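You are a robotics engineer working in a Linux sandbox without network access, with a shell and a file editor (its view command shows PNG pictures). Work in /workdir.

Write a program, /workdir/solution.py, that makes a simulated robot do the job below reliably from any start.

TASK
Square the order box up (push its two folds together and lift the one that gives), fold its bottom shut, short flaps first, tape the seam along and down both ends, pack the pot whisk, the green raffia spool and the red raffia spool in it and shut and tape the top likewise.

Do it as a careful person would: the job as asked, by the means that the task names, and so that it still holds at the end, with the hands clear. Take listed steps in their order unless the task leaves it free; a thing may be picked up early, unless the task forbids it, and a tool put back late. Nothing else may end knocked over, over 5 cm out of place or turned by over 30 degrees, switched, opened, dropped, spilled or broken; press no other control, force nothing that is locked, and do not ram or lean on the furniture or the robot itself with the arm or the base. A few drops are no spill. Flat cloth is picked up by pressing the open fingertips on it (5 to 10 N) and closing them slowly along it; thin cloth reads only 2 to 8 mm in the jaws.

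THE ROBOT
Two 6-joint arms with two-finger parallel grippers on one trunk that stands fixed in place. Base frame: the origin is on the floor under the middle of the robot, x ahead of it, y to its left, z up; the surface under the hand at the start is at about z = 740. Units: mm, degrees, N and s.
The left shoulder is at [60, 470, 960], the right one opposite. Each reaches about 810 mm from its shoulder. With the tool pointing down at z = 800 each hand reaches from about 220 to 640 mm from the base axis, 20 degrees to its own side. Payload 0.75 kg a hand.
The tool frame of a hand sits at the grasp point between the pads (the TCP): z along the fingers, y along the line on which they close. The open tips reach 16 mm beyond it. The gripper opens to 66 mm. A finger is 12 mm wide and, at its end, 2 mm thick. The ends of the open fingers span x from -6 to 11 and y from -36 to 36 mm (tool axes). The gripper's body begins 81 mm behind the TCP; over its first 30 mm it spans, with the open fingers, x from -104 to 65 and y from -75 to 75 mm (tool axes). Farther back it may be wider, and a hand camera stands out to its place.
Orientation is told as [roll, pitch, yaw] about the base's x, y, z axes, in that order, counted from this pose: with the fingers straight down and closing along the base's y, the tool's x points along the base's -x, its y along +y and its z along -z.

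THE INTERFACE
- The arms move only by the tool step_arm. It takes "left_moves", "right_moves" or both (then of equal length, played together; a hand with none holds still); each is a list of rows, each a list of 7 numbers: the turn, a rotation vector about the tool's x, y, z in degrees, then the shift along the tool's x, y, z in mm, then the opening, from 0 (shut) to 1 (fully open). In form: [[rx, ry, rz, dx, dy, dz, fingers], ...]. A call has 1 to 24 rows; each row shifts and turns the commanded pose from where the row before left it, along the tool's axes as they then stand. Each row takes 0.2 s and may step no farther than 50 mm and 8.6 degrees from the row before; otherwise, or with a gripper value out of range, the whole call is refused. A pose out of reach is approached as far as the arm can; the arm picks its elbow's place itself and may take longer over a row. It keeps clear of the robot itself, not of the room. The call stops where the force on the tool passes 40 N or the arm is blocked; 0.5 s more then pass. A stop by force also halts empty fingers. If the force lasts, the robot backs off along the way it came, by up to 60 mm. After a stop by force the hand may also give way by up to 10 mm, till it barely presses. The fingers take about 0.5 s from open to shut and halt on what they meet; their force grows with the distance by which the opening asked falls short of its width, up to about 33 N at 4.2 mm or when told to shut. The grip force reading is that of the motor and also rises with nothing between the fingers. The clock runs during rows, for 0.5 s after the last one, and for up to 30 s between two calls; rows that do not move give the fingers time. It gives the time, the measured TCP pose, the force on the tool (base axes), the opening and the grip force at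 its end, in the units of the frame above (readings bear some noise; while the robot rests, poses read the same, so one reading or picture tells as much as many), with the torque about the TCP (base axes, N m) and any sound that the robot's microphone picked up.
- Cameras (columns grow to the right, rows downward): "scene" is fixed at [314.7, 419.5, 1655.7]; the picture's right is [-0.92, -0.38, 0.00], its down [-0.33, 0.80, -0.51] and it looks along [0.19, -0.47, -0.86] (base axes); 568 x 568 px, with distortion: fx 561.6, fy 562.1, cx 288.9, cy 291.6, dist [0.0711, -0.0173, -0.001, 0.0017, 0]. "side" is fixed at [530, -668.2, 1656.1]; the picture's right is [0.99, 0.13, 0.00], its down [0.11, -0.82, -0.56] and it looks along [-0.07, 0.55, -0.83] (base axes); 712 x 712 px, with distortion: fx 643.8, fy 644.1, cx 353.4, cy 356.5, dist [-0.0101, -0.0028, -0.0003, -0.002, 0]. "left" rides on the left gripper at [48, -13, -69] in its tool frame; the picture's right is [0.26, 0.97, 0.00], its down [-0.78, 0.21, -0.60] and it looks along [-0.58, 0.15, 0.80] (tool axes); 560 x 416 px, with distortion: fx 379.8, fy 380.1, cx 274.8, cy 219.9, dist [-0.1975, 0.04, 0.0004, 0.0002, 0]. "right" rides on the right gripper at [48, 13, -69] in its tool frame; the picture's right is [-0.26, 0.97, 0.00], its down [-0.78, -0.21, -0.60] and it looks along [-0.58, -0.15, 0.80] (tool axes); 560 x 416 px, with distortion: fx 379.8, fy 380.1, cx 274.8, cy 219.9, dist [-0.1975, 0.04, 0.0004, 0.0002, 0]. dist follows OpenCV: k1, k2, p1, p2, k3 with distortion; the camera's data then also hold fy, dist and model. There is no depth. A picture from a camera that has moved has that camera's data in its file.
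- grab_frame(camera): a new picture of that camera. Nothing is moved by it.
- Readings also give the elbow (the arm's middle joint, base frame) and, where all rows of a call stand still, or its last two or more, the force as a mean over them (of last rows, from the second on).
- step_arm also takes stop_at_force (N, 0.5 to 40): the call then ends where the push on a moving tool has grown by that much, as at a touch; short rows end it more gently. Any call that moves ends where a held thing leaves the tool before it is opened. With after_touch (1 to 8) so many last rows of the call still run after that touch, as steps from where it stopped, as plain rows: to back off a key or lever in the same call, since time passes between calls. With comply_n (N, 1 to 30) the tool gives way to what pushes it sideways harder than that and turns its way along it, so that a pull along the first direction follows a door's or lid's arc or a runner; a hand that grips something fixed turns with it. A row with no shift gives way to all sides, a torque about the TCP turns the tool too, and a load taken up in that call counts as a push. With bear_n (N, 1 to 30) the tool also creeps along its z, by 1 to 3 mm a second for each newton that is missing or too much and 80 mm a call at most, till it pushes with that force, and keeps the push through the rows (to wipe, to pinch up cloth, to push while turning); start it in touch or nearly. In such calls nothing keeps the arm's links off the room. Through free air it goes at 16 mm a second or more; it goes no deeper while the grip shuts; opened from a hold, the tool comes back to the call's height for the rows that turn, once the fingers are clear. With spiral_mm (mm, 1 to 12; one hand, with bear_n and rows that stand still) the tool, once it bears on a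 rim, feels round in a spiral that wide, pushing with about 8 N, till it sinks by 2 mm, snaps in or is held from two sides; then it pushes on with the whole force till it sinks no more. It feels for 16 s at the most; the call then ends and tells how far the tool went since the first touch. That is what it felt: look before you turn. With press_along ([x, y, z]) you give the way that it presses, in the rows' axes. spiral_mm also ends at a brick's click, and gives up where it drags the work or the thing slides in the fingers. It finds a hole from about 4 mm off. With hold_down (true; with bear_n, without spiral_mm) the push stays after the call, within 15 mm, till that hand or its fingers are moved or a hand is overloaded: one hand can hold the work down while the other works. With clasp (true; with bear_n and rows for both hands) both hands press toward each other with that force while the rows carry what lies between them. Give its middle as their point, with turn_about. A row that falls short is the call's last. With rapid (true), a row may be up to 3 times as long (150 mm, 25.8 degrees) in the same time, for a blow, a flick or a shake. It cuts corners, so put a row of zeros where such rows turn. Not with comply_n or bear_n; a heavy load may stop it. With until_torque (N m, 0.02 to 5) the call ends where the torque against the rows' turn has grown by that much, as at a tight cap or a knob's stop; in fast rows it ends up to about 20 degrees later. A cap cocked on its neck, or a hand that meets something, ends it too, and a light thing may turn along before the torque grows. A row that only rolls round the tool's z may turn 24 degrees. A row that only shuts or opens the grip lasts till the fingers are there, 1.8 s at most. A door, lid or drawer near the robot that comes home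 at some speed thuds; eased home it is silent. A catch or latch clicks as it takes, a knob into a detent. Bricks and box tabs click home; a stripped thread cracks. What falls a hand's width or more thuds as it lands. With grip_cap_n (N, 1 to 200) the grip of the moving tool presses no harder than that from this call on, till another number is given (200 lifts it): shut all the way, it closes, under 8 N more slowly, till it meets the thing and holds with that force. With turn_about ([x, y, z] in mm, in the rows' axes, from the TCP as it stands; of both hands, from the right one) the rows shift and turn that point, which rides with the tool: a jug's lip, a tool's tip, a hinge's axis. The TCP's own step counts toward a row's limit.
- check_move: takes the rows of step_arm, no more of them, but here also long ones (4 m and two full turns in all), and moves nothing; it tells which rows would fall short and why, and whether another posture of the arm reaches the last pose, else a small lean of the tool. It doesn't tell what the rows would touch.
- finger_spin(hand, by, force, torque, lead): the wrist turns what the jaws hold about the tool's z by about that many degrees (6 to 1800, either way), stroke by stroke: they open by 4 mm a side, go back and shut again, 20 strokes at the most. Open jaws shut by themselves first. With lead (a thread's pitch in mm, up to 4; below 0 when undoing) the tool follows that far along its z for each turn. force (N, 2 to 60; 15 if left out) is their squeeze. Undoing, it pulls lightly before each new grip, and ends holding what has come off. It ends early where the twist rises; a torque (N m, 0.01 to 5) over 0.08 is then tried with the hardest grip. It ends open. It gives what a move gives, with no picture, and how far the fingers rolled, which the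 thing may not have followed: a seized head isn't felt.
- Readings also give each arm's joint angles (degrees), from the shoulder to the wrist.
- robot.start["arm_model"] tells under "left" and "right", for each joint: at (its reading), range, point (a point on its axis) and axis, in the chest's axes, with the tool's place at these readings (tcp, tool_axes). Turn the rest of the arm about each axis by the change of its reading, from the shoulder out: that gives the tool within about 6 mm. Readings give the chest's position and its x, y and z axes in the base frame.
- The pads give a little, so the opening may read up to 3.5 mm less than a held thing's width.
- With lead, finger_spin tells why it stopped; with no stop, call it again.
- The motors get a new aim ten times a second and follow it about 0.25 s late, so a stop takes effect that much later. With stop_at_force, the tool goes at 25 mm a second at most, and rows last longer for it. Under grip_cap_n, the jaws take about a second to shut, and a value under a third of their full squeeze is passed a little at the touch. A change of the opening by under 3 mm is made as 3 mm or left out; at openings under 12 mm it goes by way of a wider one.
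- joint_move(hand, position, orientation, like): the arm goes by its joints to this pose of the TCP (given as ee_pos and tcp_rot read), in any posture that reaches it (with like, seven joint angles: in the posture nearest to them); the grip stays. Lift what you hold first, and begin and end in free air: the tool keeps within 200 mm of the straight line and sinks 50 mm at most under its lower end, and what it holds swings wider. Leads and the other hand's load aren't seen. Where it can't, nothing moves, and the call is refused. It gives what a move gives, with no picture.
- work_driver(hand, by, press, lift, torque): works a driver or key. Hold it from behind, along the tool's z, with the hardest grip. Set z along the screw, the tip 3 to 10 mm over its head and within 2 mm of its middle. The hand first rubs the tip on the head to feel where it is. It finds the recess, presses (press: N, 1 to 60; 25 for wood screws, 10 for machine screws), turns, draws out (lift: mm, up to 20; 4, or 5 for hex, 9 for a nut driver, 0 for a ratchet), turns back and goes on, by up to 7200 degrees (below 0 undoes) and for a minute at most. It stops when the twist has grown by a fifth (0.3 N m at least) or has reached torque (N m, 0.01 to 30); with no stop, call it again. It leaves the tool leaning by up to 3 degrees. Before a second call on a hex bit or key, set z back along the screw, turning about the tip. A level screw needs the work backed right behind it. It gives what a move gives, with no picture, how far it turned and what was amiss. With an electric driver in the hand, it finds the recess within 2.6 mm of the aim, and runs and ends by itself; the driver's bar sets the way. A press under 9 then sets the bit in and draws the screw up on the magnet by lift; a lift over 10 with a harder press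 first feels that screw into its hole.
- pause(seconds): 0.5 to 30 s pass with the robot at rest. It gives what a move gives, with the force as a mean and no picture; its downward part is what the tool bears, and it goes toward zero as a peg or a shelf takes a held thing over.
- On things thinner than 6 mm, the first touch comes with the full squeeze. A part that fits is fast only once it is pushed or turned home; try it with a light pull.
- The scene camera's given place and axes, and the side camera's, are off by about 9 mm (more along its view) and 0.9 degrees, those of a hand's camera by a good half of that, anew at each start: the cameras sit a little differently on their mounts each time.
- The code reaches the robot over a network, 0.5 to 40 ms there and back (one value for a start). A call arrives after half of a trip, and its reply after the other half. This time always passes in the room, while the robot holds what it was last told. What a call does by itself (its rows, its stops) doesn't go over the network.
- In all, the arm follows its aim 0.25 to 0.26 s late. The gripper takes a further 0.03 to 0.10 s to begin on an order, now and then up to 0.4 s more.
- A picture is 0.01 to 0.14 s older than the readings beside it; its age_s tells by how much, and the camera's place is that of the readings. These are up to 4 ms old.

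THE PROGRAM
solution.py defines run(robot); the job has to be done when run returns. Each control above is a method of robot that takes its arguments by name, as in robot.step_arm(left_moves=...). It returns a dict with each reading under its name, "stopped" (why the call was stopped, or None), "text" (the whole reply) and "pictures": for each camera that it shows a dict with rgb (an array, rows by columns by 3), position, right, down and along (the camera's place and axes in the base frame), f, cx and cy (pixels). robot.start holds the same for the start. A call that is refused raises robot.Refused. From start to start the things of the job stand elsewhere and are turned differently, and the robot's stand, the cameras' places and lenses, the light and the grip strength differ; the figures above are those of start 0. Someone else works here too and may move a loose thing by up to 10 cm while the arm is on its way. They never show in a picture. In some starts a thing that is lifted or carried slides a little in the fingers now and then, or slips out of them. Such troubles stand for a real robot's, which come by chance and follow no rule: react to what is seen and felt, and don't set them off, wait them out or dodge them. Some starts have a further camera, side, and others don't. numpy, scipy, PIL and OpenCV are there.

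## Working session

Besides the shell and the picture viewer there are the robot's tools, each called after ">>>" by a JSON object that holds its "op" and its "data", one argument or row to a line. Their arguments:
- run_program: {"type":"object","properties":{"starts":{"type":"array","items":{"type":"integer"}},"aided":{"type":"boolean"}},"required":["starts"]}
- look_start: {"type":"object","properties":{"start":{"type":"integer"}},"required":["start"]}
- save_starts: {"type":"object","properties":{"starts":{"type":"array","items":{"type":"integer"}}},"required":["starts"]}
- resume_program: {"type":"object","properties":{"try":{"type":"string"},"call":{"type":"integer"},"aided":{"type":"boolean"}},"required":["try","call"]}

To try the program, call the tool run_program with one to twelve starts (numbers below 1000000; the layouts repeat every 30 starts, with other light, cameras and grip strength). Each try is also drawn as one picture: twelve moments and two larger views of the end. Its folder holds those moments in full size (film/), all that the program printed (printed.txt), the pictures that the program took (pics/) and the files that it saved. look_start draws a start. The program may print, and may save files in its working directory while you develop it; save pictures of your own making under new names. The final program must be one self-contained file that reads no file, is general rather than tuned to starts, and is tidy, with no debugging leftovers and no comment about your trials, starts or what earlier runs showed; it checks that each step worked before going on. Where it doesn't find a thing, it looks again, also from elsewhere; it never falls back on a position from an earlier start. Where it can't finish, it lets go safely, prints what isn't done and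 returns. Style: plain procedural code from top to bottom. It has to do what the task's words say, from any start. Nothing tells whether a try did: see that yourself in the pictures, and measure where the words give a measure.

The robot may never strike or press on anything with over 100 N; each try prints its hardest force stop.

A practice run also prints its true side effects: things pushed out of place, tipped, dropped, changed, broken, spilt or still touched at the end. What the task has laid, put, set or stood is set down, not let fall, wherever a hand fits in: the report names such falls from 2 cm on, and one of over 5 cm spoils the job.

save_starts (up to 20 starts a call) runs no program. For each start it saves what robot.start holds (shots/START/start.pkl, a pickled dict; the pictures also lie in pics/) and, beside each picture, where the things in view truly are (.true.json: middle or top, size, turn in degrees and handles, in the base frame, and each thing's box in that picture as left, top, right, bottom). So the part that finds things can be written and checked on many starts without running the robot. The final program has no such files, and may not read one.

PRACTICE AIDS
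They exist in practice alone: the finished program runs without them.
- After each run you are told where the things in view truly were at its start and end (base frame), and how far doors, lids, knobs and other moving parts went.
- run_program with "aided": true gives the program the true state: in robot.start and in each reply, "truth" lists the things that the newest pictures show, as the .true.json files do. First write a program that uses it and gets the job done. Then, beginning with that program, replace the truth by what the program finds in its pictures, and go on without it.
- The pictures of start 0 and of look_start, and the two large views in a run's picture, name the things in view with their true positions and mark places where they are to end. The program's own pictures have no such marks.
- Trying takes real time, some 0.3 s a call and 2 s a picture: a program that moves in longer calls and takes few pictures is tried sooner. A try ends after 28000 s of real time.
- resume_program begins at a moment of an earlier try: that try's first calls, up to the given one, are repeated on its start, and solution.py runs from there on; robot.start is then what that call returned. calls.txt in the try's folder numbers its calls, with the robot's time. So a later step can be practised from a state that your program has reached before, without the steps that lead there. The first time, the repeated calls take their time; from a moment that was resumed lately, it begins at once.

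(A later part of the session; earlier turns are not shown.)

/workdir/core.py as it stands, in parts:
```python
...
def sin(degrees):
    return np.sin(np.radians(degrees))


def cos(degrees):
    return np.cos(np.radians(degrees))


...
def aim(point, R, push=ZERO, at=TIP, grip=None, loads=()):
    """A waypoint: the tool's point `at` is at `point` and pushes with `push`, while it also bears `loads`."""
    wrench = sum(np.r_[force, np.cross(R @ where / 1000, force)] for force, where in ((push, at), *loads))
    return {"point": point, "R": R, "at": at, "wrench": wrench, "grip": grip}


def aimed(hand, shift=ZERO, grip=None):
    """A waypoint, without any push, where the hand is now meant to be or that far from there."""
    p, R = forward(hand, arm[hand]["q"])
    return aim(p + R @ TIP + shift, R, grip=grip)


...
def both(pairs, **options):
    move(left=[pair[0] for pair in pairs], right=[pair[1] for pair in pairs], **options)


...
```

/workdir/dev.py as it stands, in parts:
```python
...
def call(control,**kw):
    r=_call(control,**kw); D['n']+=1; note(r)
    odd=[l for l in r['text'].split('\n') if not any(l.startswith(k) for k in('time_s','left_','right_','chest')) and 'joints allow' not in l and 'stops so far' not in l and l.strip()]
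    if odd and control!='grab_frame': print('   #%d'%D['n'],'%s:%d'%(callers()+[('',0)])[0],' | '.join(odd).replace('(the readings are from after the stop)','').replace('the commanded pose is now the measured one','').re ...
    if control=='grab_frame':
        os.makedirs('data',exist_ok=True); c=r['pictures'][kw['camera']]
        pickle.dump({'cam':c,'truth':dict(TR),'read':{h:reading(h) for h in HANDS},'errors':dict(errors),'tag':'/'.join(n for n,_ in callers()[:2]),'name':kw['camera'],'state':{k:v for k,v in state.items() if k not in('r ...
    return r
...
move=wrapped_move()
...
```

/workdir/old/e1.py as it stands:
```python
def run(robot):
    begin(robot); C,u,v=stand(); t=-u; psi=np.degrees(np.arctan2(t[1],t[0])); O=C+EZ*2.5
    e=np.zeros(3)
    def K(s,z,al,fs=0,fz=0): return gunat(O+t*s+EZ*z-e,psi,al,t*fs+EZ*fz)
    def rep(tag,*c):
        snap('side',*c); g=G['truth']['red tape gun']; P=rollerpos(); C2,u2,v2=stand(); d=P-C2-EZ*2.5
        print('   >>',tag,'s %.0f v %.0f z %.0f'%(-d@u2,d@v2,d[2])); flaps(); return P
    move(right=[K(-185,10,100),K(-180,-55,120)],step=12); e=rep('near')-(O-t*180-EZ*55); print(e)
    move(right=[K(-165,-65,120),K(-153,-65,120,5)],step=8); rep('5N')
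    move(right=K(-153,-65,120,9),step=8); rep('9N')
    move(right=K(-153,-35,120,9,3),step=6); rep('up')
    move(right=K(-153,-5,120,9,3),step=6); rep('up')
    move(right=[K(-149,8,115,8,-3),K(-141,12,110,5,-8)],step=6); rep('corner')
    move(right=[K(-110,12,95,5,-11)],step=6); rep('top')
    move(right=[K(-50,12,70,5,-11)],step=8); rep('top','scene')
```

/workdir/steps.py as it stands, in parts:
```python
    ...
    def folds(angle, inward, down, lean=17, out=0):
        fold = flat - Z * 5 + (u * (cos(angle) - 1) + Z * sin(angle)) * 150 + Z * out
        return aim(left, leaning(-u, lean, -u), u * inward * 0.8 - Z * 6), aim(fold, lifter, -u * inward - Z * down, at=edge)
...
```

```bash
cd /workdir && cat steps.py && cat dev.py && cat e1.py && cat mk L Y
```

```text
# ---------------------------------------------------------------- taking and setting down loose things

def footprint(name, place):
    """Points along the middle of a good, which is about 25 mm wide on each side of them."""
    length = 100 if name == "pot whisk" else 0
    return place[:2] + np.outer(np.linspace(-length, length, 9), heading(place[-1])[:2])


def room(name, points):
    """How far these points are from the middles of the other goods on the table."""
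    others = [footprint(other, state["places"][other]) for other in GOODS if other != name and other in state["places"]]
    return min([np.linalg.norm(points[:, None] - other, axis=2).min() for other in others], default=1e3)


def grasp(name, place, high=0):
    """A waypoint for the open hand on a thing at this place, or that far above."""
    point, back = vec(*place[:2], TABLE + high), bearing(SHOULDER["left"][:2] - place[:2])
    if name == "tape gun":
        return raised_handle(place, 0, high)
    if len(place) == 3:
        return aim(point + Z * 16, leaning(heading(back + wrap(place[2] - back, 180)), 0))

    def crowding(twist):
        return abs(twist) / 10 - min(room(name, place + np.outer((-45, 45), heading(back + twist + 90)[:2])), 50)
    return aim(point + Z * 39, leaning(heading(back + min(range(-90, 91, 15), key=crowding)), 0))


def reach_for(name):
    """Puts the open fingers round a thing. Looks again on the way, as it may have been moved."""
    hand, places = handler(name), state["places"]
    for _ in range(4):
        if name not in places and seek(name):
            break
        way = grasp(name, places[name], 125)
        peer = {**way, "point": way["point"] + way["R"][:, 0] * (110 if len(places[name]) == 3 else 50), "grip": 1}
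        hover(peer["point"][2] if state.get("low") else ALOFT, **{hand: peer})
        for stage in range(2):
            move(**{hand: grasp(name, places[name], 55) if stage else peer})
            score, place = best([look(hand)], THINGS[name][0], [places[name]], (4, 4, 2) if stage else (12, 12, 6))
            if score < 0.4:
                del places[name]
                break
            if not stage:
                places[name] = place
        else:
            settle(hand)
            move(**{hand: grasp(name, places[name])}, step=14)
            return
    raise Trouble(f"the {name} is not to be found")


def holding(name):
    return gap(handler(name)) > 12


def pick(name):
    for _ in range(3):
        reach_for(name)
        fingers(left=0)
        if holding(name):
            return
        fingers(left=66)
        del state["places"][name]
    raise Trouble(f"the {name} can't be gripped")


def carry(name, goal):
    """Moves a good to another place on the table, no higher than it has to."""
    pick(name)
    start, held = state["places"].pop(name), aimed("left")
    swing = wrap(goal[2] - start[2], 180) if name == "pot whisk" else 0
    path = [footprint(name, np.r_[start[:2] + (goal[:2] - start[:2]) * part, start[-1] + swing * part])
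            for part in np.linspace(0, 1, 12)]
    lift = Z * (16 if room(name, np.vstack(path)) > 62 else 72)
    end = aim(vec(*goal[:2], held["point"][2] + 2), spin(Z * swing) @ held["R"])
    move(left=[aimed("left", lift), {**end, "point": end["point"] + lift}], step=20)
    settle("left")
    move(left=end, step=10)
    fingers(left=66)
    move(left=aimed("left", Z * 70), step=15)


def clear_goods(limit):
    """Sets the goods aside beyond this y: the whisk in one row, and the spools in its way in the next."""
    places = state["places"]
    for _ in range(8):
        missing = seek(*GOODS)
        if missing:
            raise Trouble(f"the {missing[0]} is not to be found")
        inside = {name: limit + 25 - footprint(name, places[name])[:, 1].min() for name in GOODS}
        spools = [name for name in GOODS[1:] if inside[name] > (-82 if inside["pot whisk"] > 0 else 0)]
        if spools:
            name = min(spools, key=inside.get)
            spots = [vec(x, limit + y) for x in range(335, 590, 10) for y in (125, 150)]
            carry(name, min(spots, key=lambda spot: np.linalg.norm(spot - places[name][:2]) / 20 - min(room(name, spot[None]), 90)))
        elif inside["pot whisk"] > 0:
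            carry("pot whisk", vec(455, limit + 38, 0))
        else:
            return
    raise Trouble("the goods can't be set aside")


# ---------------------------------------------------------------- squaring the box up

def slide(box, goal):
    """Slides the flat box under the fingertips; under the right hand's alone while the left can't reach it."""
    near = np.linalg.norm(box[:2] - heading(box[2])[:2] * 150 - SHOULDER["left"][:2]) < 690
    spots = {"left": -150, "right": 90} if near else {"right": 0}

    def press(place, high, force):
        points = {hand: vec(*place[:2], TABLE + 10 + high) + heading(place[2]) * along for hand, along in spots.items()}
        return {hand: aim(point, leaning(heading(bearing(SHOULDER[hand] - point)), 12), -Z * force, grip=0)
                for hand, point in points.items()}
    goal = goal if near else np.r_[goal[:2], box[2]]
    hover(**press(box, 0, 0))
    move(**press(box, 25, 0))
    move(**press(box, 0, 7), step=8)
    move(**press(goal, 0, 7), step=12)
    move(**press(goal, 60, 0))


def make_room(box):
    """Brings the flat box where both hands reach its folds, with the goods and the tape gun out of their way."""
    if seek("tape gun"):
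        raise Trouble("the tape gun is not to be found")
    gun = np.vstack([points for _, points in lying_gun(*state["places"]["tape gun"])])
    goal = vec(np.clip(box[0], 420, 460), max(box[1], -200), np.clip(box[2], -100, -80))
    while True:
        along, across, _ = ((gun - vec(*goal[:2], 0)) @ spin(Z * goal[2])).T
        if along[abs(across) < 70].min(initial=1e3) > 285 and along[abs(across) < 160].min(initial=1e3) > 235:
            break
        goal[1] += 5
    clear_goods(max(goal[1] + 290, 120))
    for attempt in range(4):
        box = find_box(lying_box, *box[:3])
        if np.all(np.abs(box - goal) < (22, 15, 6)) or attempt == 3:
            return box
        slide(box, goal)
        box = goal


def push_folds(box, height, force):
    """Pushes the folds of the flat box together on their hinge lines and lifts the right one well past square."""
    u, v = heading(box[2]), heading(box[2] + 90)
    left, right = (vec(*box[:2], TABLE) + side * u * 228 - v * 10 for side in (-1, 1))
    brace, lifter, edge = leaning(-u, 17, -u), leaning(u, 15, -v), TIP - Y * 33
    hover(left=aim(left, brace, grip=0), right=aim(right, lifter, at=edge, grip=1))
    move(left=aim(left + Z * 15, brace), right=aim(right + Z * 15, lifter, at=edge))
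    settle(*HANDS)
    move(left=aim(left - Z * 4, brace), right=aim(right - Z * 4, lifter, at=edge), step=6)
    left[2], right[2] = fingertip("left")[2], fingertip("right", edge)[2] + height
    move(left=aim(left + u * 3, brace, -Z * 2), right=aim(right - u * 3, lifter, at=edge), step=6)
    settle("right")
    move(left=[aim(left + u * 10, brace, u * push * 0.8 - Z * (2 + push / 3)) for push in (0, 5, 13)],
         right=[aim(right - u * 14, lifter, -u * push, at=edge) for push in (0, 5, 13)], step=7)
    left, flat = fingertip("left"), fingertip("right", edge)

    def folds(angle, inward, down, lean=17, out=0):
        fold = flat - Z * 5 + (u * (cos(angle) - 1) + Z * sin(angle)) * 150 + Z * out
        return aim(left, leaning(-u, lean, -u), u * inward * 0.8 - Z * 6), aim(fold, lifter, -u * inward - Z * down, at=edge)
    both([folds(8, 13, -1), folds(8, force, 0), folds(10, force, 0)], step=5)
    call("pause", seconds=0.5)
    both([folds(20, force - 3, 2), folds(34, 13, 2)], step=7)
    both([folds(50, 10, 3, 19), folds(62, 8, 5, 21), folds(66, 4, 10, 22)], step=8)
    move(left=[aim(left - u * 10 + Z * 20, leaning(-u, 22, -u)), aim(left - u * 70 + Z * 170, leaning(-u, 22, -u))])
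    move(right=[folds(*stage)[1] for stage in ((80, 3, 11), (100, 2, 10), (115, 1, 8), (130, 0, 7), (137, 0, 7))], step=8)
    call("pause", seconds=6)
    move(right=[folds(angle, 0, 0, out=out)[1] for angle, out in ((125, 8), (105, 14), (90, 25), (90, 70))], step=12)


def square_up(box):
    push_folds(box, 8.7, 22)
    return find_box(lying_box, *(box[:2] - heading(box[2])[:2] * 75), box[2], 90)


# ---------------------------------------------------------------- standing the box and shutting its upper end

CLOSING = vec(385, -150, -48.5)


def opening(box):
    """The middle between the upper hinges of the standing box, and the ways along and across it."""
    return vec(*box[:2], TABLE + (125.5 if state["turned"] else 197)), heading(box[2]), heading(box[2] + 90)


def stand_up(box):
    """Takes the lying box by its upper near flap and stands it on its far end."""
    def hold(crease, u, lean, grip=None):
        return aim(crease + spin(u * lean) @ Z * 32, spin(u * lean) @ leaning(u, 0), Z * 1.5 * (grip is None), grip=grip)
    u, v = heading(box[2]), heading(box[2] + 90)
    middle, u_end, v_end = opening(CLOSING)
    crease = vec(*box[:2], TABLE + 5 + 150 * sin(box[3])) - v * 61 + u * 75 * cos(box[3])
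    top, end = vec(375, -175, TABLE + 272), middle + v_end * 77
    start = hold(crease - Z * 14 - v * 70, u, 65, grip=1)
    hover(right=start)
    move(right=start)
    settle("right")
    move(right=[hold(crease - Z * 14, u, 65, grip=1), hold(crease, u, 65, grip=1)], step=12)
    fingers(right=0)
    move(right=[hold(crease + (top - crease) * vec(0.3, 0.3, 0.6), u, 45), hold(top, unit(u + u_end), 22),
                hold(top, u_end, 3), hold(end + Z * 22, u_end, 3)], step=20)
    move(right=hold(end + Z * 2, u_end, 3), step=10)
    fingers(right=66)
    return find_box(standing_box, *CLOSING, 80, 0, 0, 0, 0)


def seat(box, goal):
    """Pinches both short flaps of the standing box, trues its corners and sets it at the goal."""
    def pinch(place, corner, high, grip=None):
        middle, u, _ = opening(place)
        across = heading(place[2] + corner)
        out = np.cross(across, Z)
        return [aim(middle + side * u * 139 + (Z * cos(14) + side * out * sin(14)) * 24 + Z * high,
                    leaning(side * out, 14, -across), grip=grip) for side in (-1, 1)]
    start = pinch(box, box[3], 0, 1)
    hover(left=start[0], right=start[1])
    both([pinch(box, box[3], 75)])
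    settle(*HANDS)
    both([start], step=15)
    fingers(left=0, right=0)
    both([pinch(box, box[3], 4), pinch(goal, 90 if state["turned"] else 100, 4), pinch(goal, 91, 0)], step=10, turn=4)
    fingers(left=66, right=66)
    return find_box(standing_box, *goal, 90, *box[4:])


def fold_shorts(box):
    """Folds both short flaps in at once, so far beyond level that they spring back no higher."""
    middle, u, v = opening(box)

    def tips(inward, high, lean, push=ZERO[:2]):
        return [aim(middle + side * u * (137 - inward) + v * 10 + Z * (high - 4), spin(-u * 6) @ leaning(side * u, lean, -v),
                    -side * u * push[0] - Z * push[1], grip=0) for side in (-1, 1)]

    def arc(angle, radius, push, lean):
        way = vec(cos(angle), sin(angle))
        return tips(radius * way[1] - 3 * way[0], radius * way[0] + 3 * way[1], lean, push * way)
    start = tips(-40, 56, 20)
    hover(left=start[0], right=start[1])
    both([start], step=20)
    settle(*HANDS)
    both([arc(*stage) for stage in ((0, 56, 2, 18), (25, 56, 5, 16), (50, 56, 4, 16), (75, 54, 4, 16), (100, 50, 4, 14),
                                    (125, 46, 5, 10), (145, 43, 6, 5), (160, 42, 9, 0))], step=10)
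    call("pause", seconds=5)
    both([tips(40, -20, 10), tips(40, 30, 15), tips(0, 100, 25)], step=15)
    return find_box(standing_box, *box[:4], 90, 90, *box[6:])


def fold_longs(box):
    """Folds both long flaps in; the left hand's open fingers stay on them, one on each."""
    middle, u, v = opening(box)
    holder, helper = leaning(-u, 33), leaning(unit(u * 0.4 - v), 42)

    def touch(angle, out):
        return 75 - 58 * sin(angle) + 3 * cos(angle) + out, 58 * cos(angle) + 3 * sin(angle)

    def far(angle, push, out=0):
        across, high = touch(angle, out)
        if across > 33:
            return aim(middle - u * 55 + v * across + Z * high, holder, -push * (v * cos(angle) + Z * sin(angle)),
                       TIP + holder.T @ v * 33, 1)
        return aim(middle - u * 55 + Z * (42 * cos(angle) / sin(angle) + 4), holder, -2 * push * sin(angle) * Z, grip=1)

    def near(angle, push, out=0):
        across, high = touch(angle, out)
        return aim(middle - u * 65 - v * across + Z * high, helper, push * (v * cos(angle) - Z * sin(angle)), grip=0)
    hover(left=far(0, 0, 18), right=near(0, 0, 28))
    both([(far(0, 0, 18), near(0, 0, 28))], step=20)
    settle(*HANDS)
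    both([(far(a, push), near(b, push)) for a, b, push in ((0, 0, 3), (15, 25, 8), (35, 50, 8), (52, 68, 7), (65, 75, 7))], step=8)
    move(right=[near(60, 0, 20), above(near(60, 0, 90))])
    move(left=far(90, 9), step=6)


# ---------------------------------------------------------------- taping

ROLLER, PINCH, GUN_MIDDLE = vec(142, -52, 0), vec(-57, -17, 0), vec(20, -8, 0)  # in the gun's axes
GRASP, SWING = vec(0, 0, -8), 50


def raised_handle(place, dip, high=0):
    """A waypoint for the hand on the gun's handle, with the gun tipped that far about its nose."""
    a = heading(place[2])
    nose = vec(*place[:2], TABLE + high) + spin(Z * place[2]) @ vec(153, PINCH[1], 0)
    point = nose + spin(np.cross(Z, a) * dip) @ (a * (PINCH[0] - 153) + Z * 29)
    skew = wrap(180 + bearing(nose + a * (PINCH[0] - 153) - SHOULDER["right"]) - place[2])
    return aim(point, spin(Z * (skew - np.clip(skew, -166, 166))) @ leaning(a, 0), Z * 2.5 * (dip > 0), GRASP)
# ---- dev only
import os, pickle, glob, sys, time
np.set_printoptions(precision=0, suppress=True, linewidth=200, formatter={'float':lambda x:'%.0f'%x})
_log=open('log.txt','w') if 'runs' in os.getcwd() else None
_print=print
def print(*a):
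    if _log: _log.write(' '.join(str(x) for x in a)+'\n'); _log.flush()
    else: _print(*a)
TR={}; D={'n':0}; TRACE={}
_call=call
def note(r):
    for t in r.get('truth') or []: TR[t['name'].replace('order box ','')]=t
def callers():
    f=sys._getframe(2); out=[]
    while f and f.f_code.co_name not in('stages','run'): out.append((f.f_code.co_name,f.f_lineno)); f=f.f_back
    return [o for o in out if o[0] not in('call','play','move','both','hover','rise','<listcomp>','<dictcomp>','<lambda>','look','snap','tell','wrapped')]
def call(control,**kw):
    r=_call(control,**kw); D['n']+=1; note(r)
    odd=[l for l in r['text'].split('\n') if not any(l.startswith(k) for k in('time_s','left_','right_','chest')) and 'joints allow' not in l and 'stops so far' not in l and l.strip()]
    if odd and control!='grab_frame': print('   #%d'%D['n'],'%s:%d'%(callers()+[('',0)])[0],' | '.join(odd).replace('(the readings are from after the stop)','').replace('the commanded pose is now the measured one','').replace('approached as far as the arm can','')[:150])
    if control=='grab_frame':
        os.makedirs('data',exist_ok=True); c=r['pictures'][kw['camera']]
        pickle.dump({'cam':c,'truth':dict(TR),'read':{h:reading(h) for h in HANDS},'errors':dict(errors),'tag':'/'.join(n for n,_ in callers()[:2]),'name':kw['camera'],'state':{k:v for k,v in state.items() if k not in('robot','reply')}},open('data/%03d_%s.pkl'%(D['n'],kw['camera']),'wb'))
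    return r
def snap(*cams):
    return [call('grab_frame',camera=c)['pictures'][c] for c in cams if c in state['robot'].start['pictures'] or c!='side']
def mark(tag):
    r=state['reply']; os.makedirs('state',exist_ok=True); D['tag']=tag
    pickle.dump({'key':r['right_ee_pos']+r['left_ee_pos'],'arm':arm,'D':D,'TR':TR,'errors':errors,'state':{k:v for k,v in state.items() if k not in('robot','reply')}},open('state/%.1f.pkl'%r['time_s'],'wb'))
    print('== MARK',tag,'call',D['n'],'t',r['time_s'])
def begin(robot):
    if robot.start['time_s']==0: note(robot.start); wake(robot); return None
    t=robot.start['time_s']; key=np.array(robot.start['right_ee_pos']+robot.start['left_ee_pos']); top=None; st=os.getcwd().split('start')[-1].split('_')[0]
    for f in sorted(glob.glob('/workdir/runs/*/state/*.pkl')):
        d=abs(float(os.path.basename(f)[:-4])-t)
        if d<12:
            s=pickle.load(open(f,'rb')); e=np.abs(np.array(s['key'])-key).max()+d/3
            if 'errors' in s and e<16 and (top is None or e<=top[0]): top=(e,f,s)
    if not top: print('NO STATE'); raise SystemExit
    s=top[2]; arm.update(s['arm']); errors.update(s['errors']); state.update(s['state'],robot=robot,reply=robot.start); D.update(s['D']); TR.update(s['TR']); note(robot.start)
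    print('resumed',top[1][14:],D['tag'],'%.1f'%top[0]); return D['tag']
def errs(*hs):
    return ' | '.join('%s e%s F%s w%.0f q%s'%(h[0],pose(h)[0]-forward(h,arm[h]['q'])[0],np.array(state['reply'][h+'_force']),gap(h),joints(h)) for h in hs or HANDS)
def tbox():
    b=TR['order box']; c=np.array(b['centre']); u=heading(b['yaw']); w=unit(np.array(TR['front bottom flap']['pivot'])-c); w=unit(w-u*(w@u)); n=np.cross(w,u); th=TR['left wall']['now']
    return c+75*(u*cos(th)+n*sin(th))+n*1.75,u,w,th
def truebox():
    if not all(k in TR for k in('order box','front bottom flap','left wall')): return ''
    f=lambda n:'%d'%TR[n]['now'] if n in TR else '?'; C,u,w,th=tbox()
    return 'T%s yaw %.0f wz %.0f th %.0f bot %s top %s'%(C,bearing(u),w[2]*100,th,*[' '.join(f(n+' %s flap'%e) for n in('left','right','front','back')) for e in('bottom','top')])
def tell(tag='',cams=('scene',)):
    snap(*cams); print('  #%d'%D['n'],tag,truebox())
def wrapped_move(_move=move):
    def wrapped(step=30,turn=7,**ways):
        _move(step,turn,**ways); c=callers()
        if c and c[0][0] in TRACE and not D.get('busy'):
            D['busy']=1; t=TRACE[c[0][0]]; print(' %s:%d'%c[0],errs(*ways))
            if callable(t): t()
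            elif t: tell('',t)
            D['busy']=0
    return wrapped
move=wrapped_move()
def logged(f,say):
    def wrapped(*a,**k):
        r=f(*a,**k); t=say(r,*a)
        if t: print('#%d'%D['n'],f.__name__,t)
        return r
    return wrapped
def _best(r,*a): D['score']=r[0]
best=logged(best,_best)
find_box=logged(find_box,lambda r,*a:'%s %.2f %s'%(r,D['score'],truebox()))
calibrate=logged(calibrate,lambda r,views,*a:'%s min %.2f %s L%s R%s'%(r,min(match([v],lying_box(*r)) for v in views[3:]),truebox()[:26],errors['left'][6:]*10,errors['right'][6:]*10))
def _miss(name,p):
    t=TR.get(name.replace('tape gun','red tape gun'))
    return '' if t is None or p is None else 'err %s'%(p[:2]-t['centre'][:2])
recognise=logged(recognise,lambda r,v,n:'%s %.2f %s %s'%(n[:5],r[0],r[1],_miss(n,r[1])) if r[0]<0.5 or D.get('all') or (n.replace('tape gun','red tape gun') in TR and np.abs(r[1][:2]-TR[n.replace('tape gun','red tape gun')]['centre'][:2]).max()>11) else '')
reach_for=logged(reach_for,lambda r,n:'%s %.2f %s %s'%(n[:5],D['score'],state['places'][n],_miss(n,state['places'][n])))
def stages(robot,table,stop=None):
    tag=begin(robot); names=[n for n,_ in table]
    for n,f in table[names.index(tag)+1 if tag else 0:]:
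        try: r=f(state.get('box'))
        except Trouble as e: print('TROUBLE',n,e); return
        except Exception:
            import traceback; print(traceback.format_exc()[-900:]); return
        if r is not None: state['box']=r
        mark(n)
        if n==stop: break
TRACE.update(push_folds=('scene',))
def run(robot):
    stages(robot,[('survey',lambda b:survey()),('room',make_room),('square',square_up),('up',stand_up),('seat',lambda b:seat(b,CLOSING)),('shorts',fold_shorts),('longs',lambda b:(fold_longs(b),tell())[0])])
#!/bin/bash
cd /workdir; cat core.py "$@" > solution.py; python3 -m py_compile solution.py
#!/bin/bash
d=$(ls -d /workdir/runs/*/ | tail -1); echo $d; cut -c1-${1:-170} $d/log.txt
#!/usr/bin/env python3
# Y cols width run|- cam idx,idx|all x y z halfmm [cam ...]  crops about a 3D point (halfmm 0 = whole)
import sys,glob,cv2,numpy as np,os
from sheet import sheet
from lib0 import loadcam,project
if os.path.exists('/workdir/v/a.png'): os.remove('/workdir/v/a.png')
r=sys.argv[3]; d=sorted(glob.glob('/workdir/runs/%s*/'%('' if r=='-' else r)))[-1]; ims=[]; a=sys.argv[4:]
while a:
    cam,idx,x,y,z,w=a[:6]; a=a[6:]; f=sorted(glob.glob(d+'pics/*_%s.png'%cam)); P=np.array([x,y,z],float); w=float(w)
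    I=range(len(f)) if idx=='all' else range(*slice(*[int(k) if k else None for k in idx.split(':')]).indices(len(f))) if ':' in idx else [int(i) for i in idx.split(',')]
    for i in I:
        if i>=len(f): continue
        c=loadcam(f[i]); im=c['rgb'][...,::-1]
        if w:
            uv=project(c,P); s=w*c['f']/((P-c['position'])@c['along']); n=int(sys.argv[2])
            im=cv2.warpAffine(im,np.array([[2*s/n,0,uv[0]-s],[0,2*s/n,uv[1]-s]]),(n,n),flags=cv2.INTER_CUBIC|cv2.WARP_INVERSE_MAP)
        im=np.ascontiguousarray(im); cv2.putText(im,os.path.basename(f[i])[:-4],(3,14),0,.5,(0,255,255),1); ims.append(im)
sheet(ims,'/workdir/v/a.png',int(sys.argv[1]),int(sys.argv[2]))
```

```bash
cd /workdir && ./mk see.py steps.py dev.py e1.py && cat old/steps_v1.py | sed -n '/taping/,$p' && grep -n "gunrep" -A22 old/dev_v1.py | head -60
```

```text
59:def gunrep(tag='',cams=('scene','side')):
60-    TR.pop('red tape gun',0); tell(tag,cams); g=TR.get('red tape gun'); err(' ','right'); 
61-    if not g: return
62-    c=np.array(g['centre']); h=np.array(g['handles'][0]); p,R0=pose('right')
63-    def res(x):
64-        R=spin(x)
65-        return np.r_[(c+R@vec(-93.4,-17,0)-h),(np.degrees(np.arccos(R[2,2]))-g['tilt']),0.1*(R[:,1]+R0[:,1])*57,wrap(bearing(R[:,0])-g['yaw'])*np.hypot(R[0,0],R[1,0])]
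66-    Rg=spin(least_squares(res,rotvec(R0@spin(Y*-50)@np.diag([1.,-1,-1]))).x); C,u,w,th=tbox(); d=c+Rg@ROLLER-C-Z*63
67-    D.setdefault('gd',[]).append((tag,joints('right'),arm['right']['slip'],arm['right']['wrench'],g,Rg,gap('right'))); pickle.dump(D['gd'],open('gd.pkl','wb'))
68-    print('      roller uvz',vec(d@u,d@np.cross(Z,u),d[2]),'rel',-rotvec(R0.T@Rg@np.diag([1.,-1,-1])),'pinch',Rg.T@(p-c),'c',Rg[:,2]*100)
69-    return vec(d@u,d@np.cross(Z,u),d[2]),-rotvec(R0.T@Rg@np.diag([1.,-1,-1]))[1]
```

>>> {"op": "run_program", "data": {
  "starts": [7],
  "aided": true
}}

```text
start 7: the program ran to its end; ended at 151 s after 97 calls; force stops 1, the hardest at 40 N; side effects: none; picture: runs/051_start7/film.png
truly, at the start (base frame, mm): order box middle [418.0, -122.0, 742.0], turned -85.0 degrees; pot whisk middle [418.0, 147.0, 764.0], turned 85.0 degrees; order box inside top [364.0, -126.0, 818.0], turned -85.0 degrees; green raffia spool middle [327.0, 262.0, 768.0], turned 8.0 degrees; red raffia spool middle [539.0, 269.0, 768.0], turned 23.0 degrees; order box front bottom flap middle [320.0, -130.0, 742.0], turned to 0.0 degrees (shut 90.0, open 0.0); order box left bottom flap middle [318.0, -67.0, 748.0], turned to 0.0 degrees (shut 90.0, open 0.0); order box left wall middle [413.0, -59.0, 748.0], turned to 2.0 degrees (shut 90.0, open 0.0); order box back bottom flap middle [332.0, -279.0, 751.0], turned to 0.0 degrees (shut 90.0, open 0.0); order box back wall middle [430.0, -271.0, 751.0], turned to 178.0 degrees (shut 90.0, open 0.0); order box left top flap middle [507.0, -51.0, 748.0], turned to 0.0 degrees (shut 90.0, open 0.0); order box front top flap middle [517.0, -113.0, 742.0], turned to 0.0 degrees (shut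 90.0, open 0.0); order box right bottom flap middle [341.0, -341.0, 744.0], turned to -0.0 degrees (shut 90.0, open 0.0); order box right wall middle [436.0, -334.0, 744.0], turned to 2.0 degrees (shut 90.0, open 0.0); order box back top flap middle [529.0, -263.0, 751.0], turned to 0.0 degrees (shut 90.0, open 0.0); order box right top flap middle [530.0, -326.0, 744.0], turned to -0.0 degrees (shut 90.0, open 0.0)
truly, at the end (base frame, mm): order box middle [417.0, -74.0, 742.0], turned -87.0 degrees; pot whisk middle [461.0, 161.0, 764.0], turned 90.0 degrees; order box inside top [362.0, -77.0, 819.0], turned -87.0 degrees; green raffia spool middle [327.0, 262.0, 768.0], turned 8.0 degrees; red raffia spool middle [539.0, 269.0, 768.0], turned 23.0 degrees; order box back bottom flap middle [325.0, -220.0, 797.0], turned to 0.0 degrees (shut 90.0, open 0.0); order box right bottom flap middle [333.0, -288.0, 768.0], turned to 0.1 degrees (shut 90.0, open 0.0); order box back wall middle [424.0, -215.0, 797.0], turned to 160.1 degrees (shut 90.0, open 0.0); order box right wall middle [428.0, -283.0, 767.0], turned to 19.9 degrees (shut 90.0, open 0.0); order box left wall middle [413.0, -7.0, 771.0], turned to 19.9 degrees (shut 90.0, open 0.0); order box left top flap middle [508.0, -2.0, 771.0], turned to 0.2 degrees (shut 90.0, open 0.0); order box right top flap middle [522.0, -278.0, 768.0], turned to 0.4 degrees (shut 90.0, open 0.0); order box left bottom flap middle [319.0, -12.0, 771.0], turned to 0.2 degrees (shut 90.0, open 0.0); red tape gun middle [460.0, -536.0, 769.0], turned 4.0 degrees; order box back top flap middle [523.0, -210.0, 797.0], turned to 0.0 degrees (shut 90.0, open 0.0); order box front top flap middle [516.0, -69.0, 742.0],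 turned to 0.3 degrees (shut 90.0, open 0.0)
truly, parts that move: order box front bottom flap turns from 90 (shut) to 0 (open) degrees: 0 at the start, 0 to 0 on the way, -0 at the end; order box left bottom flap turns from 90 (shut) to 0 (open) degrees: 0 at the start, 0 to 0.2 on the way, 0.2 at the end; order box left wall turns from 90 (shut) to 0 (open) degrees: 2 at the start, 2 to 68.3 on the way, 19.9 at the end; order box back bottom flap turns from 90 (shut) to 0 (open) degrees: 0 at the start, 0 to 0 on the way, 0 at the end; order box back wall turns from 90 (shut) to 0 (open) degrees: 178 at the start, 111.7 to 178 on the way, 160.1 at the end; order box left top flap turns from 90 (shut) to 0 (open) degrees: 0 at the start, 0 to 0.2 on the way, 0.2 at the end; order box front top flap turns from 90 (shut) to 0 (open) degrees: 0 at the start, 0 to 0.3 on the way, 0.3 at the end; order box right bottom flap turns from 90 (shut) to 0 (open) degrees: -0 at the start, -0 to 0.1 on the way, 0.1 at the end
```

```bash
cd /workdir && ./L 220; grep -n "def take_gun" -A70 old/steps_v1.py
```

```text
/workdir/runs/051_start7/
#26 calibrate [420 -201 -85] min 0.91 T[425 -197 746] yaw -85 wz L[-10 -1 -3 37 15 34] R[13 2 -0 -46 12 23]
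== MARK survey call 26 t 43.6
#39 reach_for pot w 0.83 [414 142 354] err [-4 -5]
#49 recognise green 0.50 [324 257] err [-3 -5]
#53 find_box [420 -201 -85] 0.92 T[425 -197 746] yaw -85 wz 0 th 2 bot 0 0 0 0 top 0 0 0 0
== MARK room call 53 t 87.1
 push_folds:793 l e[1 1 1] F[-4 6 -2] w0 q[49 33 40 10 91 -35] | r e[-2 -1 -6] F[-9 -1 -4] w66 q[3 3 83 15 95 -0]
  #55  T[425 -197 746] yaw -85 wz 0 th 2 bot 0 0 0 0 top 0 0 0 0
 push_folds:794 l e[5 2 1] F[2 -2 4] w0 q[49 45 78 15 43 -45] | r e[-6 -2 -5] F[1 -0 5] w66 q[2 26 115 23 42 -19]
  #57  T[425 -197 746] yaw -85 wz 0 th 2 bot 0 0 0 0 top 0 0 0 0
 push_folds:796 l e[2 -0 5] F[-13 16 13] w0 q[50 47 78 15 41 -45] | r e[-2 1 4] F[-4 -1 14] w66 q[3 28 115 24 40 -20]
  #62  T[425 -197 746] yaw -85 wz 0 th 2 bot 0 0 0 0 top 0 0 0 0
 push_folds:798 l e[3 2 1] F[-7 9 1] w0 q[50 47 77 14 42 -45] | r e[-4 0 -0] F[4 0 -8] w66 q[3 27 115 22 42 -19]
  #64  T[425 -197 746] yaw -85 wz 0 th 2 bot 0 0 0 0 top 0 0 0 0
 push_folds:800 l e[3 1 -0] F[-5 17 9] w0 q[50 49 75 14 43 -44] | r e[-0 3 0] F[3 -12 4] w66 q[5 27 115 24 41 -18]
  #69  T[425 -197 746] yaw -85 wz 0 th 2 bot 0 0 0 0 top 0 0 0 0
   #70 push_folds:807 stopped in row 11 (left hand): the force on the tool passed its limit at 40 N ; 
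 push_folds:807 l e[7 0 2] F[3 13 -2] w0 q[50 49 74 14 43 -45] | r e[-1 0 1] F[8 -20 -4] w66 q[5 24 115 22 44 -15]
  #72  T[427 -196 759] yaw -86 wz 0 th 11 bot 0 0 0 0 top 0 0 0 0
 push_folds:809 l e[5 2 1] F[1 8 -2] w0 q[50 49 75 14 43 -45] | r e[1 3 4] F[1 -11 -2] w66 q[9 16 112 20 52 -8]
  #75  T[426 -181 788] yaw -86 wz 0 th 36 bot 0 0 0 0 top 0 0 0 0
 push_folds:810 l e[6 -1 1] F[12 -11 -8] w0 q[48 47 79 21 37 -52] | r e[-2 -0 1] F[0 -4 -0] w66 q[19 12 107 17 59 5]
  #77  T[421 -153 814] yaw -87 wz 0 th 68 bot 0 0 0 0 top 0 0 0 0
 push_folds:811 l e[4 -2 10] F[10 -10 -1] w0 q[43 21 89 18 54 -51]
  #79  T[421 -144 769] yaw -87 wz 0 th 20 bot 0 0 0 0 top 0 0 0 0
 push_folds:812 r e[-1 -3 -4] F[-7 -7 2] w66 q[40 28 90 15 55 27]
  #82  T[421 -144 769] yaw -87 wz 0 th 20 bot 0 0 0 0 top 0 0 0 0
 push_folds:814 r e[-0 0 0] F[2 -0 -6] w66 q[27 10 92 14 73 19]
  #85  T[421 -144 769] yaw -87 wz 0 th 20 bot 0 0 0 0 top 0 0 0 0
TROUBLE square the box does not look as it should
130:def take_gun(g, a):
131-    """Takes the tape gun by its handle. In a light grip it swings nose down, along the fingers."""
132-    start = raised_handle(g, a, 0)
133-    move(right={**above(start, 860), "grip": 1}); settle("right"); tell('over',('right',))
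134-    move(right=start, step=15); settle("right")
135-    fingers(right=0, grip_cap_n=10); err('gun','right')
136-    move(right=[raised_handle(g, a, dip) for dip in (10, 25, 40, SWING)], step=15); gunrep('tipped',('side','scene'))
137-    fingers(right=0, grip_cap_n=200); call("pause", seconds=0.5)
138-    place = aim(vec(420, -500, 1020), start["R"], Z * 4.5, GRASP)
139-    move(right=[above(aimed("right"), 980), place, {**place, "R": leaning(-X, 0)}]); gunrep('turned')
140-
141-
142-def gun_at(point, u, pitch, push=ZERO):
143-    """A waypoint for the right hand with the gun's roller at this point and the gun upright along u."""
144-    Rg = spin(Z * bearing(u)) @ spin(Y * pitch) @ spin(X * 90)
145-    grasp = np.diag([1.0, -1, -1]) @ spin(Y * state["swing"])
146-    return aim(point, Rg @ grasp, push, GRASP + grasp.T @ (ROLLER - PINCH), loads=[(Z * 4.5, grasp.T @ (GUN_MIDDLE - PINCH))])
147-
148-
149-def tape(H, u):
150-    """Runs one strip of tape up the right wall, along the seam and down the left wall, and tears it off."""
151-    v = np.cross(Z, u)
152-
153-    off = ZERO.copy()
154-    def roll(along, high, pitch, inward=0, down=0):
155-        return gun_at(H + u * along + Z * (high + 2.5) - off, u, pitch, -u * inward - Z * down)
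156-    for _ in range(2):
157-        move(right=roll(200, 20, 100)); settle("right"); d,rel=gunrep('ready',('scene','left','side','right'))
158-        if _==0: state['swing']=rel
159-    off+=u*(d[0]-200)+v*d[1]+Z*(d[2]-20); print('off',off)
160-    move(right=[roll(195, -20, 125), roll(180, -62, 142)], step=15); settle("right"); gunrep('near',('scene','left','side','right'))
161-    move(right=[roll(160, -62, 142), roll(153, -62, 142, 10)], step=7); gunrep('wall')
162-    move(right=roll(153, -5, 142, 10, -2), step=7); gunrep('up')
163-    move(right=[roll(150, 7, 130, 8, 5), roll(141, 12, 110, 4, 10), roll(115, 12, 92, 3, 11)], step=7, turn=4); gunrep('corner',('scene','left','side'))
164-    move(right=roll(25, 12, 88, 3, 11), step=9); gunrep('top',('scene','left','side'))
165-    side = leaning(unit(v - u * 0.6), 45)
166-    spot = H - u * 30 + v * 58 + Z * 2
167-    move(left=[aimed("left", Z * 30), aim(spot + Z * 35, side, grip=0), aim(spot, side), aim(spot, side, -Z * 20)], step=12); err('side'); tell()
168-    move(right=roll(-120, 12, 75, 3, 11), step=9); gunrep('end')
169-    move(right=[roll(-141, 12, 62, 0, 10), roll(-150, 7, 42, -7, 8), roll(-153, -5, 25, -10, 3)], step=7, turn=4); gunrep('round')
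170-    move(right=roll(-153, -64, 22, -10, 3), step=7); gunrep('down')
171-    move(right=[roll(-175, -64, 30), roll(-215, -20, 55)], step=10); gunrep('off')
172-    move(right=roll(-215, 80, 85), step=10); gunrep('cut')
173-    rise("left"); tell()
174-
175-
176-def spot(hand, at):
177-    p, R = pose(hand)
178-    return p + R @ at
179-
180-
181-def both(pairs, **options):
182-    return move(left=[pair[0] for pair in pairs], right=[pair[1] for pair in pairs], **options)
183-
184-
185-
186-def rise(*hands):
187-    """Lifts the hands straight up, clear of everything."""
188-    return move(**{hand: above(aimed(hand)) for hand in hands or HANDS})
189-
190-
191-def hover(pair):
192-    """Takes both hands up and over to above their waypoints."""
193-    return move(**{hand: [above(aimed(hand)), above(way)] for hand, way in zip(HANDS, pair)})
```

```bash
cd /workdir && sed -n 1,60p old/steps_v1.py; ./Y 4 380 - scene 2:14 420 -160 780 300
```

```text
# ---------------------------------------------------------------- the steps

def push_folds(c, u, height, force):
    """Pushes the folds of the flat box together on their hinge lines and lifts the right one.

    Returns what the further lifting needs, or None if the fold did not give."""
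    v = np.cross(Z, u)
    left, right = c - u * 152 - v * 10, c + u * 312 - v * 10
    brace, lifter, edge = leaning(-u, 17, -u), leaning(u, 15, -v), vec(0, -33, 16)
    move(left=aim(left + Z * 90, brace, grip=0), right=aim(right + Z * 90, lifter, at=edge, grip=1))
    move(left=aim(left + Z * 20, brace), right=aim(right + Z * 20, lifter, at=edge), step=14)
    settle(*HANDS)
    move(left=aim(left - Z * 5, brace), right=aim(right - Z * 5, lifter, at=edge), step=6)
    left[2], right[2] = fingertip("left")[2], spot("right", edge)[2] + height
    move(left=aim(left + u * 3, brace, -Z * 2), right=aim(right - u * 4, lifter, at=edge), step=6)
    settle("right")
    move(left=[aim(left + u * 8, brace, u * push * 0.8 - Z * (2 + push / 3)) for push in (0, 5, 13)],
         right=[aim(right - u * 20, lifter, -u * push, at=edge) for push in (0, 5, 13)], step=7)
    left, crease = fingertip("left"), spot("right", edge) - u * 150 - Z * 5
    err('contact %.0f'%((crease - left) @ u))

    def folds(angle, inward, down, lean=17, below=0):
        fold = crease + (u * cos(angle) + Z * sin(angle)) * 150 - Z * below
        return (aim(left, leaning(-u, lean, -u), u * inward * 0.8 - Z * 6), aim(fold, lifter, -u * inward - Z * down, at=edge))

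    both([folds(8, 13, -1), folds(8, force, 0), folds(10, force, 0)], step=5)
    call("pause", seconds=0.5)
    both([folds(20, force - 3, 2), folds(34, 13, 2)], step=7)
    apart = np.linalg.norm(spot("right", edge) - fingertip("left")) - np.linalg.norm(crease + u * 150 + Z * 5 - left)
    tell('34 apart %.0f'%apart); err()
    both([folds(*a) for a in [(50, 10, 3, 19, 0), (62, 8, 4, 27, 0), (75, 7, 6, 35, 0), (86, 5, 9, 39, 0)]], step=8); tell(86); err()
    move(left=[aim(left - u * 25 + Z * 25, leaning(-u, 39, -u)), aim(left - u * 110 + Z * 150, leaning(-u, 30, -u))]); tell('left off')
    move(right=[folds(*a)[1] for a in [(100, 2, 10), (115, 1, 8), (130, 0, 7), (137, 0, 7)]], step=8)
    call('pause',seconds=6); tell('held'); err('', 'right')
    move(right=[folds(a, 0, 0, below=b)[1] for a, b in ((125, -8), (105, -14), (90, -25), (90, -70))], step=12); tell('free')


def stand_up(C, u, C2, u2):
    """Takes the lying box by its upper near flap and stands it on its far end, with its middle at C2."""
    def hold(crease, u, lean, back=0, grip=None):
        R = spin(u * lean) @ leaning(u, 0)
        return aim(crease + spin(u * lean) @ Z * (32 + back), R, Z * 1.5 * (grip is None), grip=grip)
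    v, v2 = np.cross(Z, u), np.cross(Z, u2)
    crease, end = C - v * 61 + Z * 75, C2 + v2 * 75 + Z * 61
    move(right=hold(crease + Z * 70 - v * 70, u, 55, grip=1))
    move(right=hold(crease - Z * 14 - v * 70, u, 65, grip=1), step=20); settle('right'); err('before','right'); tell(cams=('scene','right'))
    move(right=[hold(crease - Z * 14, u, 65, grip=1), hold(crease, u, 65, grip=1)], step=12); tell()
    fingers(right=0); err('pinched','right'); tell()
    top = vec(375, -175, TABLE + 272)
    mid = unit(u + u2)
    for p,uu,lean in ((crease + (top - crease) * vec(0.3, 0.3, 0.6), u, 45), (top, mid, 22), (top, u2, 3), (end + Z * 22, u2, 3)):
        move(right=hold(p, uu, lean), step=20); err(lean,'right'); tell()
    move(right=hold(end + Z * 2, u2, 3), step=10); err('down','right'); tell()
    fingers(right=66); tell('open')
    move(right=above(aimed('right'))); tell('off',('scene','side'))


def seat(H, u, corner, H2, u2):
    """Pinches both short flaps of the upright box, squares it and puts the middle H of its opening at H2."""
```

View /workdir/v/a.png

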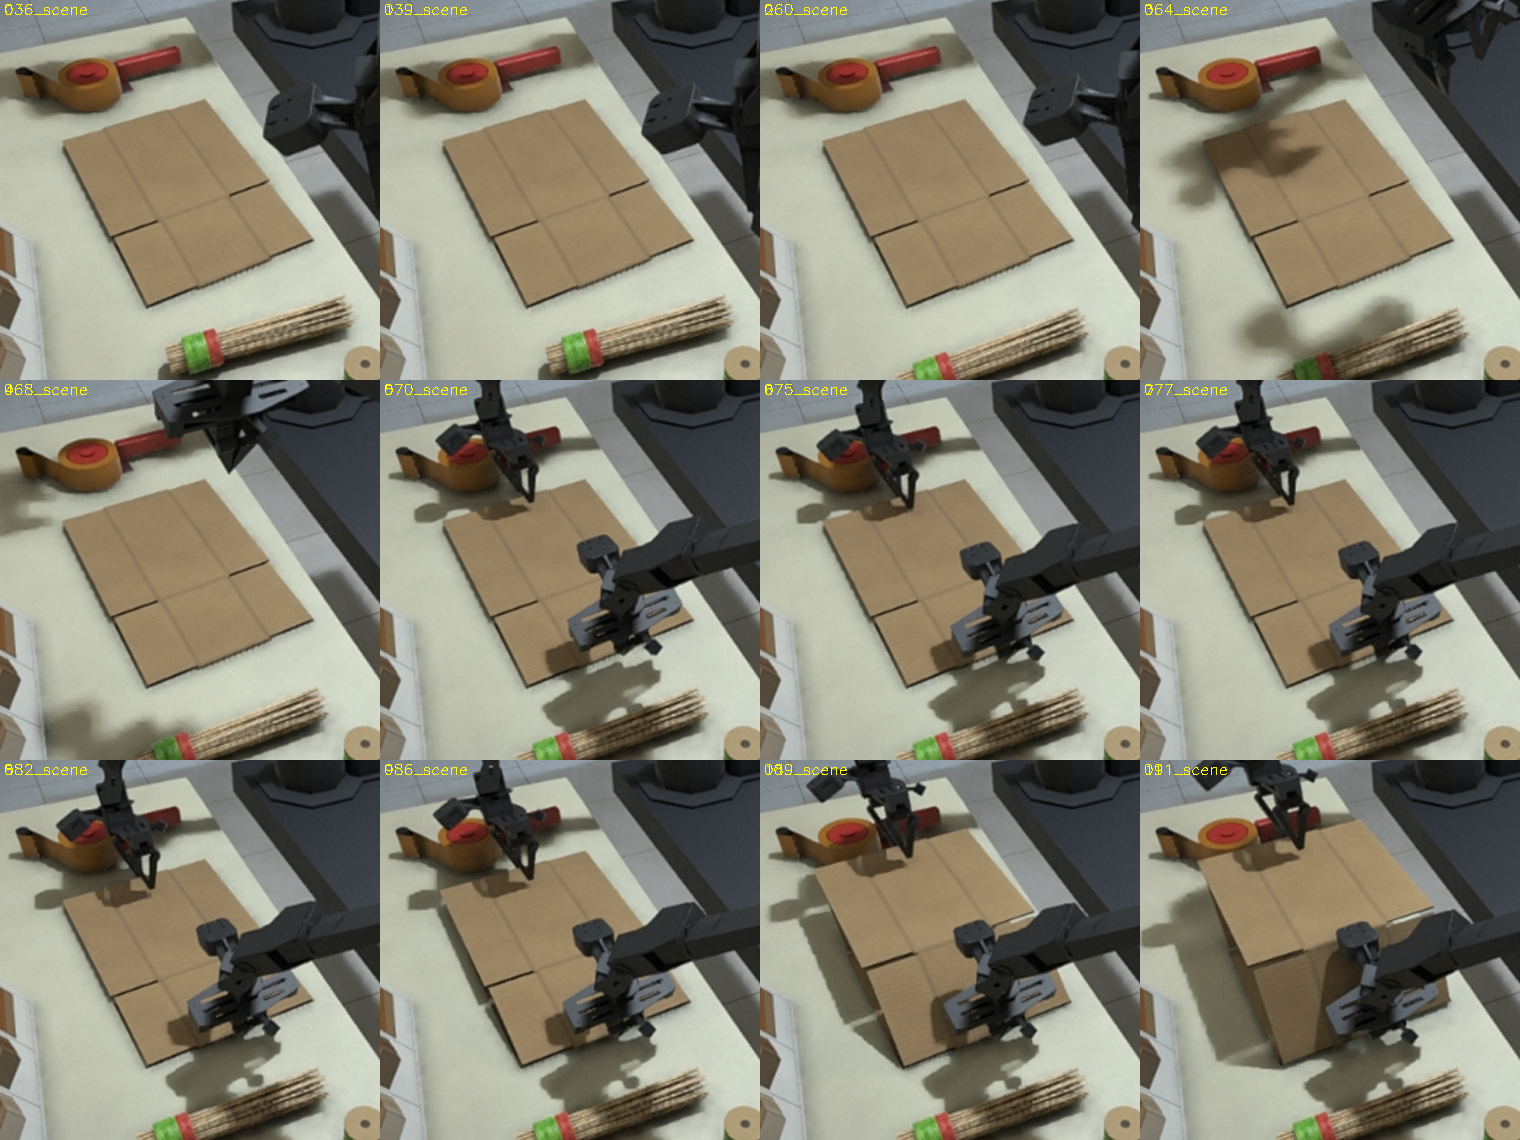

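```bash
cd /workdir && python3 - <<'E'
s=open('steps.py').read()
a=s.index("    def folds(angle, inward, down, lean=17, out=0):"); b=s.index('    call("pause", seconds=6)')
s=s[:a]+'''    def folds(angle, inward, down, climb=0, out=0):
        wall = u * cos(angle) + Z * sin(angle)
        return (aim(left + wall * climb, brace, u * inward * 0.8 - Z * (2 if climb else 6)),
                aim(flat + (wall - u) * 150 + Z * (out - 5), lifter, -u * inward - Z * down, at=edge))
    both([folds(8, 13, -1), folds(8, force, 0), folds(10, force, 0)], step=5)
    call("pause", seconds=0.5)
    both([folds(20, force - 3, 2), folds(34, 13, 2)], step=7)
    both([folds(42, 11, 2, 20), folds(52, 10, 3, 38), folds(66, 8, 4, 38), folds(80, 6, 7, 38), folds(93, 4, 10, 38)], step=8)
    move(left=[aimed("left", Z * 5 - u * 20), aimed("left", Z * 170 - u * 70)])
    move(right=[folds(*stage)[1] for stage in ((103, 2, 10), (115, 1, 8), (130, 0, 7), (137, 0, 7))], step=8)
'''+s[b:]
open('steps.py','w').write(s)
E
./mk see.py steps.py dev.py e1.py
```

```text
(no output)
```

>>> {"op": "resume_program", "data": {
  "try": "051_start7",
  "call": 53,
  "aided": true
}}

```text
start 7: the program ran to its end; ended at 225 s after 83 calls; force stops 0; side effects: order box back bottom is still touched; picture: runs/052_start7/film.png
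truly, at the start (base frame, mm): order box middle [418.0, -122.0, 742.0], turned -85.0 degrees; pot whisk middle [418.0, 147.0, 764.0], turned 85.0 degrees; order box inside top [364.0, -126.0, 818.0], turned -85.0 degrees; green raffia spool middle [327.0, 262.0, 768.0], turned 8.0 degrees; red raffia spool middle [539.0, 269.0, 768.0], turned 23.0 degrees; order box front bottom flap middle [320.0, -130.0, 742.0], turned to 0.0 degrees (shut 90.0, open 0.0); order box left bottom flap middle [318.0, -67.0, 748.0], turned to 0.0 degrees (shut 90.0, open 0.0); order box left wall middle [413.0, -59.0, 748.0], turned to 2.0 degrees (shut 90.0, open 0.0); order box back bottom flap middle [332.0, -279.0, 751.0], turned to 0.0 degrees (shut 90.0, open 0.0); order box back wall middle [430.0, -271.0, 751.0], turned to 178.0 degrees (shut 90.0, open 0.0); order box left top flap middle [507.0, -51.0, 748.0], turned to 0.0 degrees (shut 90.0, open 0.0); order box front top flap middle [517.0, -113.0, 742.0], turned to 0.0 degrees (shut 90.0, open 0.0); order box right bottom flap middle [341.0, -341.0, 744.0], turned to -0.0 degrees (shut 90.0, open 0.0); order box right wall middle [436.0, -334.0, 744.0], turned to 2.0 degrees (shut 90.0, open 0.0); order box back top flap middle [529.0, -263.0, 751.0], turned to 0.0 degrees (shut 90.0, open 0.0); order box right top flap middle [530.0, -326.0, 744.0], turned to -0.0 degrees (shut 90.0, open 0.0)
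truly, at the end (base frame, mm): order box middle [304.0, -216.0, 876.0], turned -46.0 degrees; pot whisk middle [461.0, 161.0, 764.0], turned 90.0 degrees; order box inside top [359.0, -163.0, 931.0], turned -46.0 degrees; green raffia spool middle [327.0, 262.0, 768.0], turned 8.0 degrees; red raffia spool middle [539.0, 269.0, 768.0], turned 23.0 degrees; order box back bottom flap middle [413.0, -120.0, 974.0], turned to 12.5 degrees (shut 90.0, open 0.0); order box left bottom flap middle [291.0, -93.0, 932.0], turned to 91.8 degrees (shut 90.0, open 0.0); order box back wall middle [419.0, -115.0, 876.0], turned to 92.4 degrees (shut 90.0, open 0.0); order box front bottom flap middle [320.0, -200.0, 968.0], turned to 37.1 degrees (shut 90.0, open 0.0); order box left wall middle [265.0, -64.0, 876.0], turned to 87.6 degrees (shut 90.0, open 0.0); order box right bottom flap middle [432.0, -238.0, 931.0], turned to 93.5 degrees (shut 90.0, open 0.0); order box back top flap middle [420.0, -114.0, 778.0], turned to -1.7 degrees (shut 90.0, open 0.0); order box left top flap middle [265.0, -64.0, 781.0], turned to 0.0 degrees (shut 90.0, open 0.0); order box right wall middle [457.0, -266.0, 876.0], turned to 87.6 degrees (shut 90.0, open 0.0); order box front top flap middle [304.0, -215.0, 778.0], turned to 1.8 degrees (shut 90.0, open 0.0); order box right top flap middle [457.0, -266.0, 782.0], turned to -0.0 degrees (shut 90.0, open 0.0)
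truly, parts that move: order box front bottom flap turns from 90 (shut) to 0 (open) degrees: 0 at the start, 0 to 76.8 on the way, 37.1 at the end; order box left bottom flap turns from 90 (shut) to 0 (open) degrees: 0 at the start, -11.5 to 154.1 on the way, 91.8 at the end; order box left wall turns from 90 (shut) to 0 (open) degrees: 2 at the start, 2 to 135 on the way, 87.6 at the end; order box back bottom flap turns from 90 (shut) to 0 (open) degrees: 0 at the start, -13.8 to 26 on the way, 12.5 at the end; order box back wall turns from 90 (shut) to 0 (open) degrees: 178 at the start, 45 to 178 on the way, 92.4 at the end; order box left top flap turns from 90 (shut) to 0 (open) degrees: 0 at the start, 0 to 0 on the way, 0 at the end; order box front top flap turns from 90 (shut) to 0 (open) degrees: 0 at the start, 0 to 3.5 on the way, 1.8 at the end; order box right bottom flap turns from 90 (shut) to 0 (open) degrees: -0 at the start, -11.8 to 157.3 on the way, 93.5 at the end
```

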